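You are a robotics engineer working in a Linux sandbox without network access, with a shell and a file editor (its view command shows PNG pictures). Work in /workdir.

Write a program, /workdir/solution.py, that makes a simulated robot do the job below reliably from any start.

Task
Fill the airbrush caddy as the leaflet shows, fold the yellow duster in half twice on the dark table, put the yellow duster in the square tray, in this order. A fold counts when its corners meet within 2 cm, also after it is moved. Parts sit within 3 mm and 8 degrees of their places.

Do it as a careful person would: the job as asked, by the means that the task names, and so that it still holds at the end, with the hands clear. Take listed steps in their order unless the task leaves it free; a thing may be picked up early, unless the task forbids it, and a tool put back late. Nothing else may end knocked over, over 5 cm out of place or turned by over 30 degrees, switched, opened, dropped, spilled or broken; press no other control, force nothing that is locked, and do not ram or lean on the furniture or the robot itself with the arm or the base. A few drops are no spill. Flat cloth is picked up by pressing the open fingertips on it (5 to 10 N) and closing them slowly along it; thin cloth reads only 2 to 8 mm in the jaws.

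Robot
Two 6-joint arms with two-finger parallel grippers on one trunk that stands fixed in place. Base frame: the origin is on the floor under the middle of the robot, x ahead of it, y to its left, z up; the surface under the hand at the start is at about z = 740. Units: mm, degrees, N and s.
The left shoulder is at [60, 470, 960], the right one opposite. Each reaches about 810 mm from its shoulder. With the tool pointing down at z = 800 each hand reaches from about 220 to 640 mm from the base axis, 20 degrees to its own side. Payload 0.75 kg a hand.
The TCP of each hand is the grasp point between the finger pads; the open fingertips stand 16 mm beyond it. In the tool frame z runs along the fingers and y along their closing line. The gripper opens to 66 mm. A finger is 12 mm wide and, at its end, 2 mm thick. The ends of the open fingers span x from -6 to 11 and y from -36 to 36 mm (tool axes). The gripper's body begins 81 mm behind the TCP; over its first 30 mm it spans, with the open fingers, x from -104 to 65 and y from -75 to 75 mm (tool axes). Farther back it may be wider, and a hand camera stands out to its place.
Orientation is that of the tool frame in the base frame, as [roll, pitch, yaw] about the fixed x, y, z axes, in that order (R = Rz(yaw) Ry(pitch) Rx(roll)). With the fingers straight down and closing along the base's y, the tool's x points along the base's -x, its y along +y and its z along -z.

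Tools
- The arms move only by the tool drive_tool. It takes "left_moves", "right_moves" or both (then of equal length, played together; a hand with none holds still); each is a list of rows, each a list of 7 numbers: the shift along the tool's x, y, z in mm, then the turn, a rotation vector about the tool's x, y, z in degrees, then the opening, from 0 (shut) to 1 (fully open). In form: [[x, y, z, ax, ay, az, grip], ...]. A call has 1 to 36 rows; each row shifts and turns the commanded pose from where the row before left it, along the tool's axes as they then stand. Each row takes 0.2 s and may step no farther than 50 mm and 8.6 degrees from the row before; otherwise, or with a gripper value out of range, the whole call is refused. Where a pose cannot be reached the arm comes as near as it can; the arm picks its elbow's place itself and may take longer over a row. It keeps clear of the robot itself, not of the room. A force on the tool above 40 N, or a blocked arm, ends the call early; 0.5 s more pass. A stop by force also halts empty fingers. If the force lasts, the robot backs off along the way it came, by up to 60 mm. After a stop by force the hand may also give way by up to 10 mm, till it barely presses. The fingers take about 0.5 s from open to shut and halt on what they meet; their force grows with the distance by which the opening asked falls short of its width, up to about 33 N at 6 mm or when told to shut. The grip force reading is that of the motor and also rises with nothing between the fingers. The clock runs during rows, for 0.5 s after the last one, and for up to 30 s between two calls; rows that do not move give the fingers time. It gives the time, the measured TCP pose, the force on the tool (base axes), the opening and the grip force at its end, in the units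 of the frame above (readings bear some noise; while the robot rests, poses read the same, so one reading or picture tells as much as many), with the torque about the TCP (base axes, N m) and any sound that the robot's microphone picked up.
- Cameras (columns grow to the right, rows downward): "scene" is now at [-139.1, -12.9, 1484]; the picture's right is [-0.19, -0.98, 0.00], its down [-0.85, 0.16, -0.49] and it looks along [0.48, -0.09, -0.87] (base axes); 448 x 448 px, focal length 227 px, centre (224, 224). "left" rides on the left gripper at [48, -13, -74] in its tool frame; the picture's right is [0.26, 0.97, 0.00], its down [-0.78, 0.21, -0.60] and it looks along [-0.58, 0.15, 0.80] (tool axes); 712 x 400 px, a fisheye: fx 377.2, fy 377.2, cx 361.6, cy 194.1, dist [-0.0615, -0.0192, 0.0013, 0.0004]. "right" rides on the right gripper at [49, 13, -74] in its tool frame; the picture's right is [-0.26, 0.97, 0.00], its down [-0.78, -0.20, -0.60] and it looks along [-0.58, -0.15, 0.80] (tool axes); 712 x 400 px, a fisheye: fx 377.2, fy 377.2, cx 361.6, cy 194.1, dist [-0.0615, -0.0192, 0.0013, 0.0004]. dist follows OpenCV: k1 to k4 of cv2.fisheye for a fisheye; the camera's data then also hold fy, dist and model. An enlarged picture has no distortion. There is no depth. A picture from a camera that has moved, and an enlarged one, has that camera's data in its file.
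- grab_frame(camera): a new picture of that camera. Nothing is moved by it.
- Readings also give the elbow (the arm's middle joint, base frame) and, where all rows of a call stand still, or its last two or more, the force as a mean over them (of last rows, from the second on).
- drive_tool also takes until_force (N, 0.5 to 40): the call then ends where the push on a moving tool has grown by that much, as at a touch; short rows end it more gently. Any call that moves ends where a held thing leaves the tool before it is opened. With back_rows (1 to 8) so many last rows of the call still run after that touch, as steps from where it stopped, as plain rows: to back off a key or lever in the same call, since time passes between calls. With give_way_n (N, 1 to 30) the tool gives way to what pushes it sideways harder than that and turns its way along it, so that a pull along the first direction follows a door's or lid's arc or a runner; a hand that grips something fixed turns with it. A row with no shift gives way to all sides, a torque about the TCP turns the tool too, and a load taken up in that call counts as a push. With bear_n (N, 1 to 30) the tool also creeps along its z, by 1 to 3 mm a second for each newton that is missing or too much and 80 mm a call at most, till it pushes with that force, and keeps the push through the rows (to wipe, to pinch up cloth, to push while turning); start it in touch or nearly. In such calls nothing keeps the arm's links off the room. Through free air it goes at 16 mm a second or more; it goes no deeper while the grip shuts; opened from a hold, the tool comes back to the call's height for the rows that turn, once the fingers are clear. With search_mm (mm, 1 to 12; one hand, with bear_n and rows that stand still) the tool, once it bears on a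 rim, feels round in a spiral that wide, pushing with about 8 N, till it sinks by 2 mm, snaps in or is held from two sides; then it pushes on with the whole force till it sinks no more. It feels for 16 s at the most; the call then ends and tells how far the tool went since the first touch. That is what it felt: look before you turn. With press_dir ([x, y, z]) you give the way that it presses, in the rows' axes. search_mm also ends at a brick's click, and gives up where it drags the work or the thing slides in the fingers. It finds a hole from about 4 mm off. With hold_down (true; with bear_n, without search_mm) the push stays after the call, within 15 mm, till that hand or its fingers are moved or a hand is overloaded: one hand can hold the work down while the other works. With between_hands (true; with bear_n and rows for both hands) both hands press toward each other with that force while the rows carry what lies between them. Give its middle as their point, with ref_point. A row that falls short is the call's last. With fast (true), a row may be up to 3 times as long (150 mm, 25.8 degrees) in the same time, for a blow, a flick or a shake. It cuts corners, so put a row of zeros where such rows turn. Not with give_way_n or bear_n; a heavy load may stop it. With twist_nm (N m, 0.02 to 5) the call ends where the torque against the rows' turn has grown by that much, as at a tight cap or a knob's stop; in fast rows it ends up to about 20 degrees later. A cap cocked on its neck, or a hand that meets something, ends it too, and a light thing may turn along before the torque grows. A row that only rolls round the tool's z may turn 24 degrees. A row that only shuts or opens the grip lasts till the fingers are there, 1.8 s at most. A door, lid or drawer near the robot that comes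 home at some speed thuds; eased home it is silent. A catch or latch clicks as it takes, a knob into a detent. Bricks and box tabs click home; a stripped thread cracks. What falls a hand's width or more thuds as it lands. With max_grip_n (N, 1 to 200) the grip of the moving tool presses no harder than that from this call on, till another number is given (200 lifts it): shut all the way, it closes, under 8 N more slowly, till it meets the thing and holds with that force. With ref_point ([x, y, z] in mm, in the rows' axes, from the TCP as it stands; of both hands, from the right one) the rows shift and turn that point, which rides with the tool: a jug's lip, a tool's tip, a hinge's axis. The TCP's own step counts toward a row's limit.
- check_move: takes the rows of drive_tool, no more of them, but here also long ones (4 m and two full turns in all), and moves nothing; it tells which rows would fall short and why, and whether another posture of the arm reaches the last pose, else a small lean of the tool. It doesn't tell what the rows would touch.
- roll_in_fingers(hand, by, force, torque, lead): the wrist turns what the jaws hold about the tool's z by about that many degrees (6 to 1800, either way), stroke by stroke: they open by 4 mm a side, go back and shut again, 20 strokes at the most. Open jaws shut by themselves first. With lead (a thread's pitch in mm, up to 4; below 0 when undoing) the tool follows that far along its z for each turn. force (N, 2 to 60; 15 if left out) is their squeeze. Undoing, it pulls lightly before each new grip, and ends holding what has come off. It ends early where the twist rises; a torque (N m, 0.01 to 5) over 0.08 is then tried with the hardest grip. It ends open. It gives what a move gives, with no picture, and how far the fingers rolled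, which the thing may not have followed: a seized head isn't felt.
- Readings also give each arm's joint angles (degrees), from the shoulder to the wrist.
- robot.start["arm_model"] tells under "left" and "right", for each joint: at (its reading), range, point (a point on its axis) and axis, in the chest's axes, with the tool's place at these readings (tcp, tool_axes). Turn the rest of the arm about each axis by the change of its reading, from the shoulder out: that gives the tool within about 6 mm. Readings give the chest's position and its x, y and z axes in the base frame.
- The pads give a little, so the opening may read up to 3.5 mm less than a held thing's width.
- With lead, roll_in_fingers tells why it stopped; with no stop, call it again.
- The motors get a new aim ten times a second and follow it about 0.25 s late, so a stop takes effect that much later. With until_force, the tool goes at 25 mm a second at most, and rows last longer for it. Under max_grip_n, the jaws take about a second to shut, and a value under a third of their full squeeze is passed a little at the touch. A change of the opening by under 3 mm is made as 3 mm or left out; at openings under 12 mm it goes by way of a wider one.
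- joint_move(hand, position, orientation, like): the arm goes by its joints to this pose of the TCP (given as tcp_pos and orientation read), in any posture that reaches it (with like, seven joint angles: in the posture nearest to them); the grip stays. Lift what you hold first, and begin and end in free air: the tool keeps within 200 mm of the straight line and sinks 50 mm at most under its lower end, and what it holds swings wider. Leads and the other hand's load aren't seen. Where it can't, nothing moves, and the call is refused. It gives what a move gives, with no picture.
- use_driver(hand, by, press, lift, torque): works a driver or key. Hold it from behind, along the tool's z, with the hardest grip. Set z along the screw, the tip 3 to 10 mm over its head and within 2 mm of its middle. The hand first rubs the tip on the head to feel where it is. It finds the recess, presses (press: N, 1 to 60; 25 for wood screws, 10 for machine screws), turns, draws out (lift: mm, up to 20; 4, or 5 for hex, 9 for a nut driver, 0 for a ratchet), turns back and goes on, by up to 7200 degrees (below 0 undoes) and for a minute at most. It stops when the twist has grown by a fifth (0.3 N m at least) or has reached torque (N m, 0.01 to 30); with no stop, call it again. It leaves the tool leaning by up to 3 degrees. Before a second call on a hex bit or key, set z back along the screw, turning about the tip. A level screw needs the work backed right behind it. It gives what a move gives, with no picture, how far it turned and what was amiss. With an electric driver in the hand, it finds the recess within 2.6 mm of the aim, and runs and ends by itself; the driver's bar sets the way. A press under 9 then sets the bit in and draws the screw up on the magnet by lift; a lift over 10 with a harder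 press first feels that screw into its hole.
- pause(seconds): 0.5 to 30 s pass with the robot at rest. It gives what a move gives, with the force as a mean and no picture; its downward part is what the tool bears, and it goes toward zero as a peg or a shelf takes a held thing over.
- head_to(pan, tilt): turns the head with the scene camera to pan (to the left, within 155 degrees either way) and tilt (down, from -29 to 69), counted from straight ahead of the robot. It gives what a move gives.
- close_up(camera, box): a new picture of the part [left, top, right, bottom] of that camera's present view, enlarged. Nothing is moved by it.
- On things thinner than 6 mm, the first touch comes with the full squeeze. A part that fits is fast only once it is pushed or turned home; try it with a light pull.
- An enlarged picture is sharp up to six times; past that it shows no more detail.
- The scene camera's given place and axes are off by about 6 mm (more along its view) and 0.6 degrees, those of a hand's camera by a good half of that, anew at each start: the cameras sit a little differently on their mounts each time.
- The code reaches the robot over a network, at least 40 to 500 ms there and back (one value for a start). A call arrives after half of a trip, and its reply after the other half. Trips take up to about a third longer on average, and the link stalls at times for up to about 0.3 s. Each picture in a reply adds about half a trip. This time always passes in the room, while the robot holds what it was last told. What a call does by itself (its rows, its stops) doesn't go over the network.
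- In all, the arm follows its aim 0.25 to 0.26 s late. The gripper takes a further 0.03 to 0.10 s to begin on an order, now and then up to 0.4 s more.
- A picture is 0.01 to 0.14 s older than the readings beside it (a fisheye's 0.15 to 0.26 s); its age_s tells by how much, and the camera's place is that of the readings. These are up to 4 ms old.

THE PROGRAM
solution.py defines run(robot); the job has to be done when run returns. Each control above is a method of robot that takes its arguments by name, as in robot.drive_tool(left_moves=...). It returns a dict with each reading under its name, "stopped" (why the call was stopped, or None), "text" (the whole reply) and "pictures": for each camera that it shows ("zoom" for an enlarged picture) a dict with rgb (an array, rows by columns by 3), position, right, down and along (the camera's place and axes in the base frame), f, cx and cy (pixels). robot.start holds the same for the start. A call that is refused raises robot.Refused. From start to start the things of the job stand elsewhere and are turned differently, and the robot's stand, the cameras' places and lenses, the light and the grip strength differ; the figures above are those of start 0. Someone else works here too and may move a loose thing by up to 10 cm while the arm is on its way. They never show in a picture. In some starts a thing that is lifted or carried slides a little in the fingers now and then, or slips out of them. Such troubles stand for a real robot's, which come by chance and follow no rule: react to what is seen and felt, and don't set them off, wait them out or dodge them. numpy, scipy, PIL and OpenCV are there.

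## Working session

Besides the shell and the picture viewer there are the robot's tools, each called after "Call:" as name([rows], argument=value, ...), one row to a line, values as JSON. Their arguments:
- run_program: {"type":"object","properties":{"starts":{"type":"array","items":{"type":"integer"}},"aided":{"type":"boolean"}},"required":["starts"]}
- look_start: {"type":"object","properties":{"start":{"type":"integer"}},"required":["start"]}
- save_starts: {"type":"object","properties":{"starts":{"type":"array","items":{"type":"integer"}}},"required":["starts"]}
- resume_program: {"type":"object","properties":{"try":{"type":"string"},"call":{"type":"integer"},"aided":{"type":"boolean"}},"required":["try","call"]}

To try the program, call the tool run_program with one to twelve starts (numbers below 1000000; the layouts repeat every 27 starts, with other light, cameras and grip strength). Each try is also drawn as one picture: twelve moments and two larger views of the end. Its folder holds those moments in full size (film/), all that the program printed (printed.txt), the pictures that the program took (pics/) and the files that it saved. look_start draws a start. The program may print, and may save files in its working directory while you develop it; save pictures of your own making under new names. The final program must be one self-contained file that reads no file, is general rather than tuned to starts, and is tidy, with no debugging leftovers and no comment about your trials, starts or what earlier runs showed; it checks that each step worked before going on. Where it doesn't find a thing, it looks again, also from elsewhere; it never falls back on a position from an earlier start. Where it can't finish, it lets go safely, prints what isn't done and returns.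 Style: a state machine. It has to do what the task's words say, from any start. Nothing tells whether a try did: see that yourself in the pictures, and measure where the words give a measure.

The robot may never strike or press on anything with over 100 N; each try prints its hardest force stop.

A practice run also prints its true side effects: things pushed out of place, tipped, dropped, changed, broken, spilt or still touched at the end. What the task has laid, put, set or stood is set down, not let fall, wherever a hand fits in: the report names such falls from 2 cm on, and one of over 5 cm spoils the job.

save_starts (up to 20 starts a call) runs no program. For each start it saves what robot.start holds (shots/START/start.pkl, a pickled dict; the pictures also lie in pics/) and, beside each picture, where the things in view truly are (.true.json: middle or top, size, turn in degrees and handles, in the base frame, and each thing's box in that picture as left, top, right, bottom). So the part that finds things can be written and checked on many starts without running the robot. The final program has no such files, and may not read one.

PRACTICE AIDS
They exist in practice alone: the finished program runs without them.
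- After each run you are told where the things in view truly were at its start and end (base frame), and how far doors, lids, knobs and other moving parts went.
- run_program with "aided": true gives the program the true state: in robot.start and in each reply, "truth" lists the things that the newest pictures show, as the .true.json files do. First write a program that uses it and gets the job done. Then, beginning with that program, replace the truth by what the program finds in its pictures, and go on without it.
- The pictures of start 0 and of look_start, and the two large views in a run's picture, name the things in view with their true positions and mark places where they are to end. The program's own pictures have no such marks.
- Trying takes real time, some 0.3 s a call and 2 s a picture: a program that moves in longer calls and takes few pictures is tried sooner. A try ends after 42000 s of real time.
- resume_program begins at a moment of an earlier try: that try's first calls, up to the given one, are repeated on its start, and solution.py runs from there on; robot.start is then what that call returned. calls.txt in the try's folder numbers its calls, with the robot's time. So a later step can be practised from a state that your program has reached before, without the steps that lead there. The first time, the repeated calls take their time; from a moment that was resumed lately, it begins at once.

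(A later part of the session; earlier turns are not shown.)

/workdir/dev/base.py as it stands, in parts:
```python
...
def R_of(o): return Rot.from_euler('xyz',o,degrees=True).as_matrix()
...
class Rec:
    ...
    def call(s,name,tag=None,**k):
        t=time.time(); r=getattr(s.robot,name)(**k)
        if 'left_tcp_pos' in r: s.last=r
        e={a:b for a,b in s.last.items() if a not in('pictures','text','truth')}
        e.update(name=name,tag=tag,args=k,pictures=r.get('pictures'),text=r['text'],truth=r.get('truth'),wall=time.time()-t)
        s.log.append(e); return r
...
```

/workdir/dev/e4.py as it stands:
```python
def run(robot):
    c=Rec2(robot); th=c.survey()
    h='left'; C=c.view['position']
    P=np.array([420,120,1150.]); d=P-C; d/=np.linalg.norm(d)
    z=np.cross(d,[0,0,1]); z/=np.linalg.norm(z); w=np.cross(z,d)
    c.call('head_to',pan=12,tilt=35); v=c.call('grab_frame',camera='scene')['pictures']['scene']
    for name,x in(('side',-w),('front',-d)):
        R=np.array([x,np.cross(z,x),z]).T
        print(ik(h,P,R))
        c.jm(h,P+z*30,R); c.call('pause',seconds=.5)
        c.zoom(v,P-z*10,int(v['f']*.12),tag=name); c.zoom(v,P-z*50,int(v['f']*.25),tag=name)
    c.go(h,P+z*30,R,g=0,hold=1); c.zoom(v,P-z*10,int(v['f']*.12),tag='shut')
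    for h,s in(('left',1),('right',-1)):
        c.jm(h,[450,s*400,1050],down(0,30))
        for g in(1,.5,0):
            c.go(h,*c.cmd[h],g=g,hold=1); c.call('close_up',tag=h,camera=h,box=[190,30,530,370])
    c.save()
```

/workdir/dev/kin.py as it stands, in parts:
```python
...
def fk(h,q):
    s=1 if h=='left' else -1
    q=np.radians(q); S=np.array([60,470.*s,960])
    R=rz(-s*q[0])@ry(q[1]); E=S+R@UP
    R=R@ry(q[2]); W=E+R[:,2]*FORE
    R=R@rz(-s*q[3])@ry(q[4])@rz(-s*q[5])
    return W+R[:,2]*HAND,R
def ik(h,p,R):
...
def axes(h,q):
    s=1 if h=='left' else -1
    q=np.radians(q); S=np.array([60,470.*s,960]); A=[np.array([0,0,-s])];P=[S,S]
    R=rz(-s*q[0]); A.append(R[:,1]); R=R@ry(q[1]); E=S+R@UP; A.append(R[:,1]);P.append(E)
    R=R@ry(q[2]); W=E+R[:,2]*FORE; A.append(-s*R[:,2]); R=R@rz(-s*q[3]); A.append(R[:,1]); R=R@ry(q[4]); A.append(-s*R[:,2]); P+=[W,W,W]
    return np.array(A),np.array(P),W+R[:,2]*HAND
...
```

View /workdir/dev/a.png

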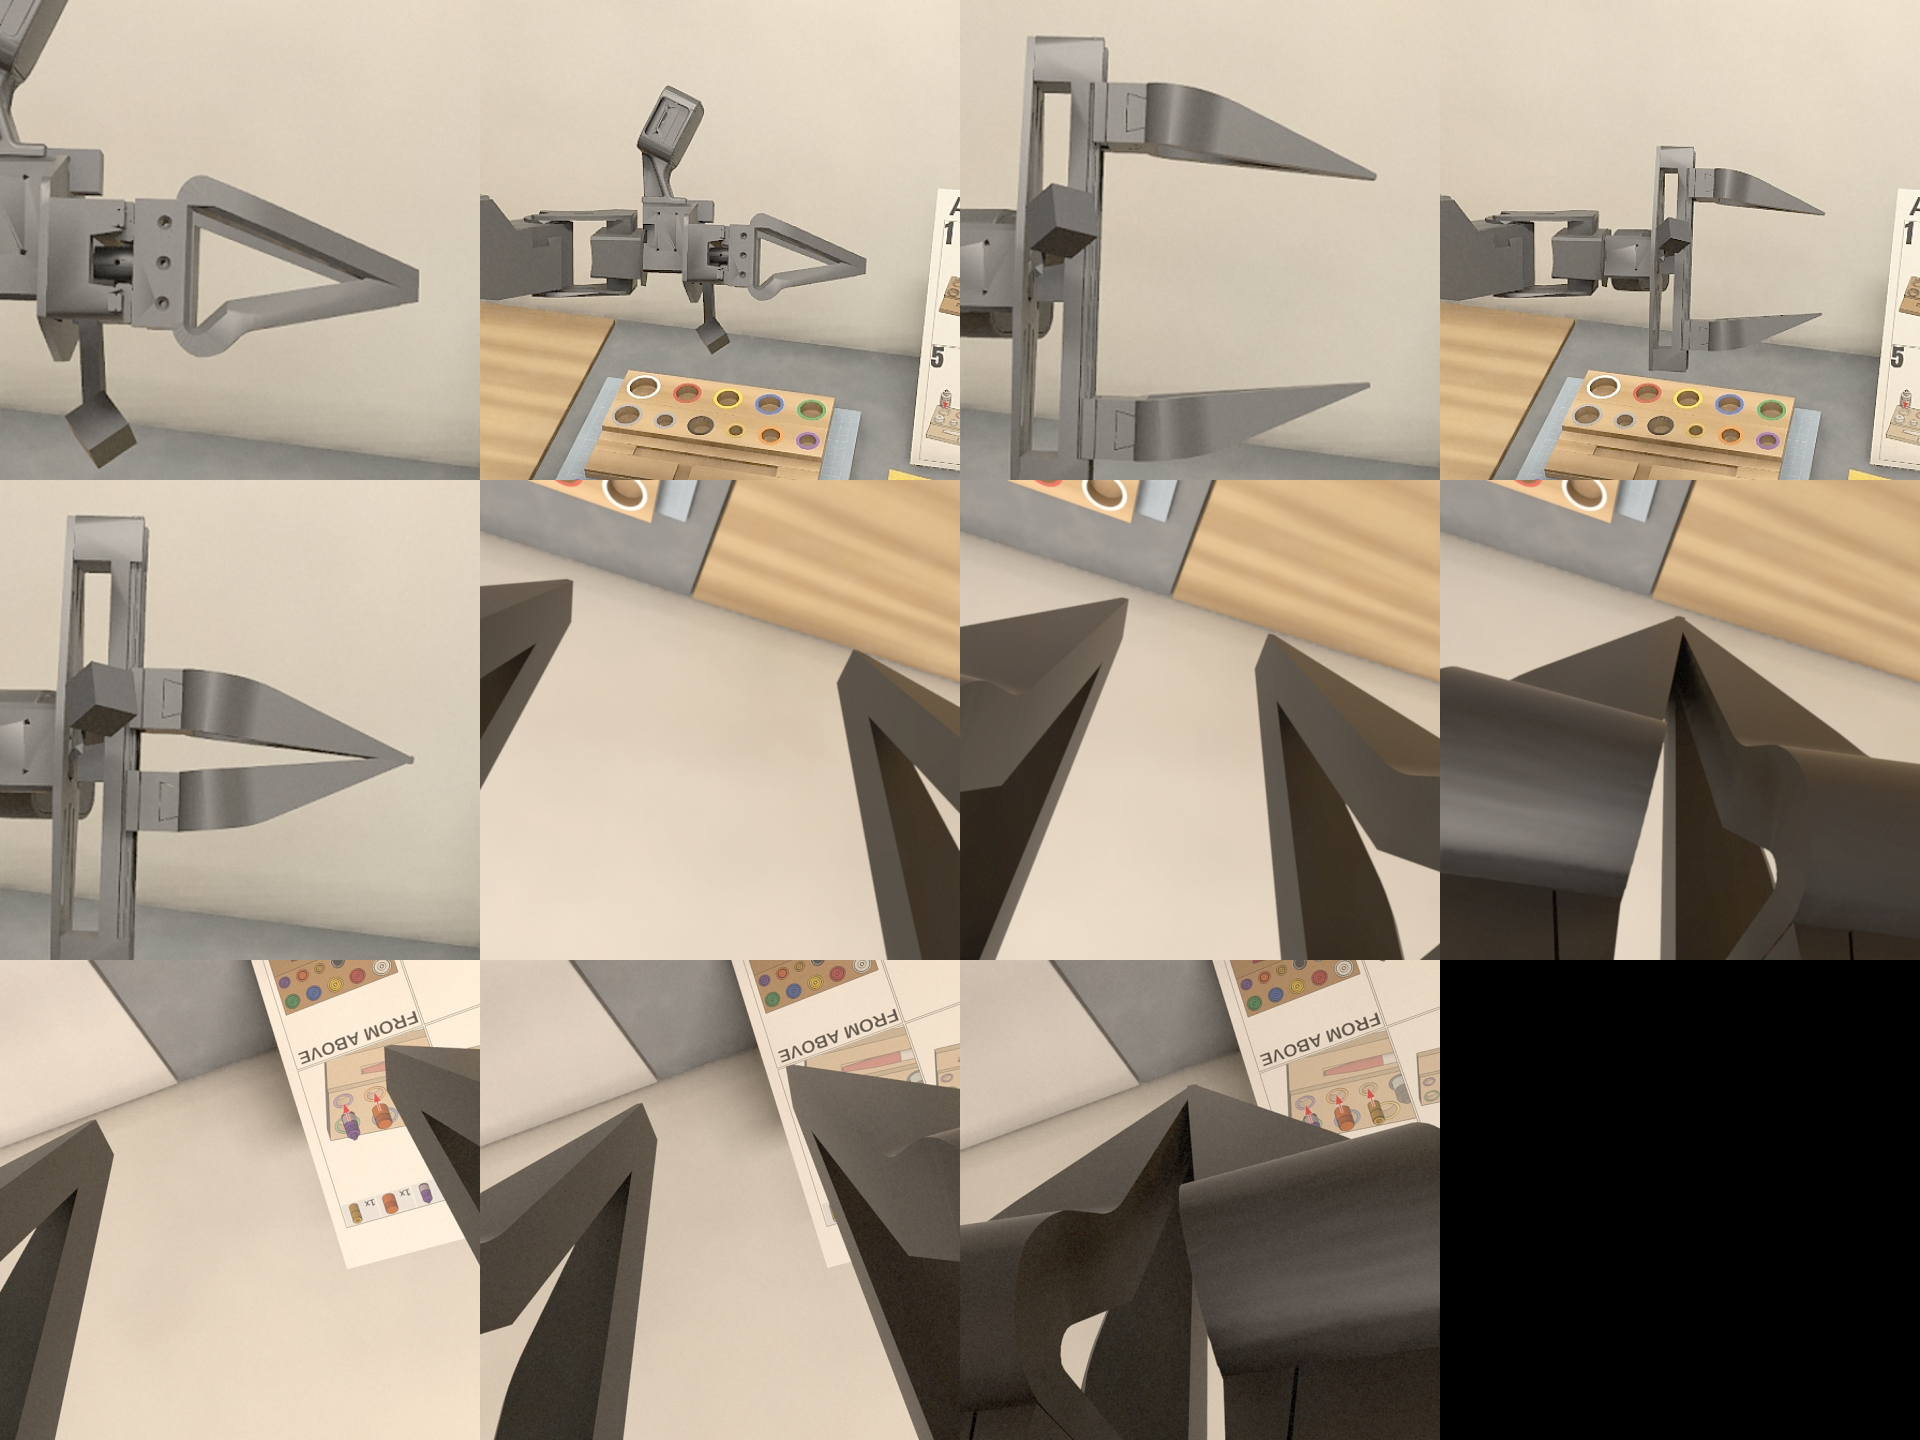

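```bash
cd /workdir; cat > dev/an4.py <<'E'
import pickle,sys;sys.path.insert(0,'dev')
from kin import *; from base import R_of; import cv2
L=pickle.load(open('/workdir/runs/007_start25/log.pkl','rb'))
E=[e for e in L if e['tag']]
def rect(e,ax,off,tip,z0,z1,w0,w1,k):
    p=e['pictures']['zoom']; pt,R=np.array(e['left_tcp_pos']),R_of(e['left_orientation'])
    W,Z=np.meshgrid(np.arange(w0,w1,1/k),np.arange(z0,z1,1/k),indexing='ij')
    P=np.zeros(W.shape+(3,)); P[...,ax]=W; P[...,1-ax]=off; P[...,2]=Z
    def pr(P):
        d=P@R.T+pt-p['position']; w=d@p['along']; return p['cx']+p['f']*(d@p['right'])/w,p['cy']+p['f']*(d@p['down'])/w
    u,v=pr(P)
    im=cv2.remap(p['rgb'][:,:,::-1].copy(),(u-.5).astype('f4'),(v-.5).astype('f4'),cv2.INTER_CUBIC); im=(255*(im/255)**.6).astype('u1')
    for z in range(-(-z0//10)*10,z1,10):
        x=int((z-z0)*k); im[:,x]=(255,80,0) if z%50==0 else im[:,x]*.8
        if z%20==0: cv2.putText(im,str(z),(x,12),0,.4,(0,0,200))
    for w in range(-(-w0//10)*10,w1,10):
        y=int((w-w0)*k); im[y]=(255,80,0) if w%50==0 else im[y]*.8
        if w%20==0: cv2.putText(im,str(w),(0,y),0,.4,(0,0,200))
    return im
a=rect(E[0],0,40,0,-110,30,-60,70,6); b=rect(E[2],1,10,0,-110,30,-80,50,6); c=rect(E[4],1,10,0,-110,30,-45,45,6)
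d=rect(E[1],0,0,0,-200,10,-120,15,4)
cv2.imwrite('dev/a.png',np.vstack([np.hstack([a,b]),np.hstack([d,c])]))
E
python3 dev/an4.py
```

```text
(no output)
```

View /workdir/dev/a.png

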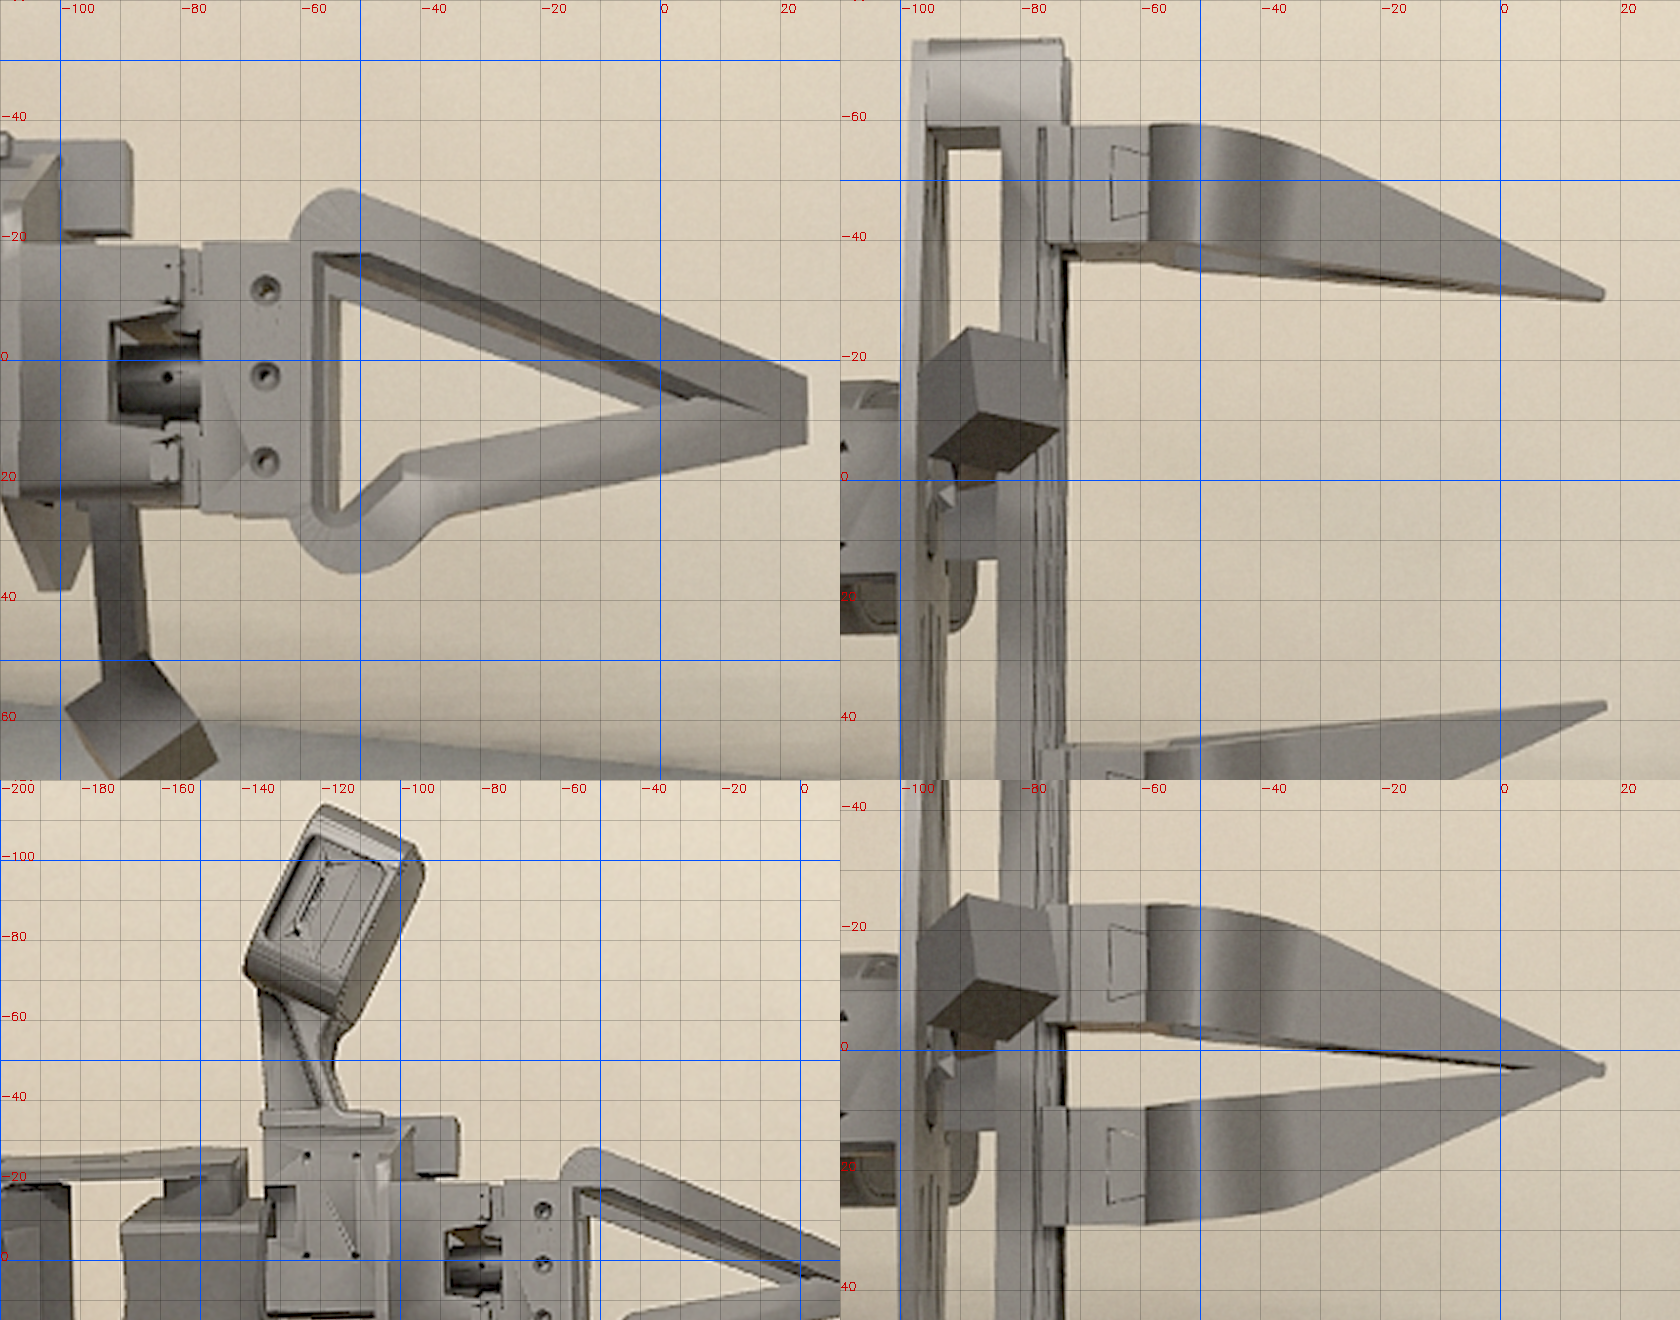

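```bash
cd /workdir
cat >> dev/an3.py <<'E'
def campose(e):
    p=e['pictures']['zoom']; Rc=np.array([p['right'],p['down'],p['along']]).T
    pt,Rt=np.array(e[h+'_tcp_pos']),R_of(e[h+'_orientation']); q=ik(h,pt,Rt)
    M=Rt.T@Rc; t=Rt.T@(p['position']-pt)
    A,P,T=axes(h,q); gt=np.array([np.cross(T-P[j],[0,0,-1])@A[j]/500 for j in range(6)])
    p2,R2=fk(h,q+x[:6]+x[15:21]*gt)
    return p2+R2@(t+x[6:9])+x[12:15],R2@Rot.from_rotvec(x[9:12],degrees=True).as_matrix()@M
th={}
for e in L:
    t=e.get('truth') or []
    for y in (t['things'] if isinstance(t,dict) else t): th[y['name']]=y
out={}
for e in L:
    if e['tag'] and e['tag']!='pnp': out[e['tag']]=(e['pictures']['zoom'],*campose(e),th[e['tag']])
out['pnp']=[(e['pictures']['zoom'],e['pictures']['zoom']['position']+xx[:3],Rot.from_rotvec(xx[3:],degrees=True).as_matrix()@np.array([e['pictures']['zoom'][k] for k in('right','down','along')]).T) for e,xx in zip(E,X)]
pickle.dump(out,open('dev/partviews.pkl','wb'))
E
python3 dev/an3.py >/dev/null
cat > dev/an5.py <<'E'
import pickle,numpy as np,cv2
V=pickle.load(open('dev/partviews.pkl','rb'))
def grid(p,C,R,O,a,b,a0,a1,b0,b1,k,st=5):
    B,A=np.meshgrid(np.arange(b1,b0,-1/k),np.arange(a0,a1,1/k),indexing='ij')
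    d=(O+A[...,None]*a+B[...,None]*b-C)@R
    im=cv2.remap(p['rgb'][:,:,::-1].copy(),(p['cx']+p['f']*d[...,0]/d[...,2]-.5).astype('f4'),(p['cy']+p['f']*d[...,1]/d[...,2]-.5).astype('f4'),cv2.INTER_CUBIC); im=(255*(im/255)**.7).astype('u1')
    for z in range(-(-a0//st)*st,a1,st):
        x=int((z-a0)*k); im[:,x]=im[:,x]*(.7 if z%10==0 else .88)
        if z%10==0: cv2.putText(im,str(z),(x,12),0,.4,(255,255,255))
    for w in range(b0//st*st+st,b1,st):
        y=int((b1-w)*k); im[y]=im[y]*(.7 if w%10==0 else .88)
        if w%10==0: cv2.putText(im,str(w),(0,y),0,.4,(255,255,255))
    return im
if __name__=='__main__':
  ims=[]
  for n in ['green paint bottle','cleaner bottle','large colour cup','small colour cup','moisture trap','brass hose coupler','nozzle pot','needle oil bottle']:
    p,C,R,t=V[n]; O=np.array([*t['centre'][:2],t['foot_top_z'][0]]); d=O-C; a=np.cross(d,[0,0,1]); a/=np.linalg.norm(a)
    print(n,t['size'],np.round(np.hypot(*d[:2])),np.round(-d[2]))
    ims.append(grid(p,C,R,O,a,np.array([0,0,1]),-20,20,-30,85,6))
  p,C,R,t=V['airbrush']; b=grid(p,C,R,np.array(t['centre']),np.array([0,-1,0]),np.array([1,0,0]),-96,96,-25,25,10)
  cv2.imwrite('dev/a.png',np.vstack([np.hstack(ims),b]))
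E
python3 dev/an5.py
```

```text
green paint bottle [24.0, 24.0, 62.0] 135.0 218.0
cleaner bottle [30.0, 30.0, 68.0] 133.0 220.0
large colour cup [26.0, 26.0, 30.0] 133.0 199.0
small colour cup [17.0, 17.0, 27.0] 135.0 193.0
moisture trap [21.0, 21.0, 45.0] 131.0 207.0
brass hose coupler [14.0, 14.0, 30.0] 130.0 202.0
nozzle pot [19.0, 19.0, 28.0] 136.0 192.0
needle oil bottle [17.0, 17.0, 42.0] 133.0 215.0
```

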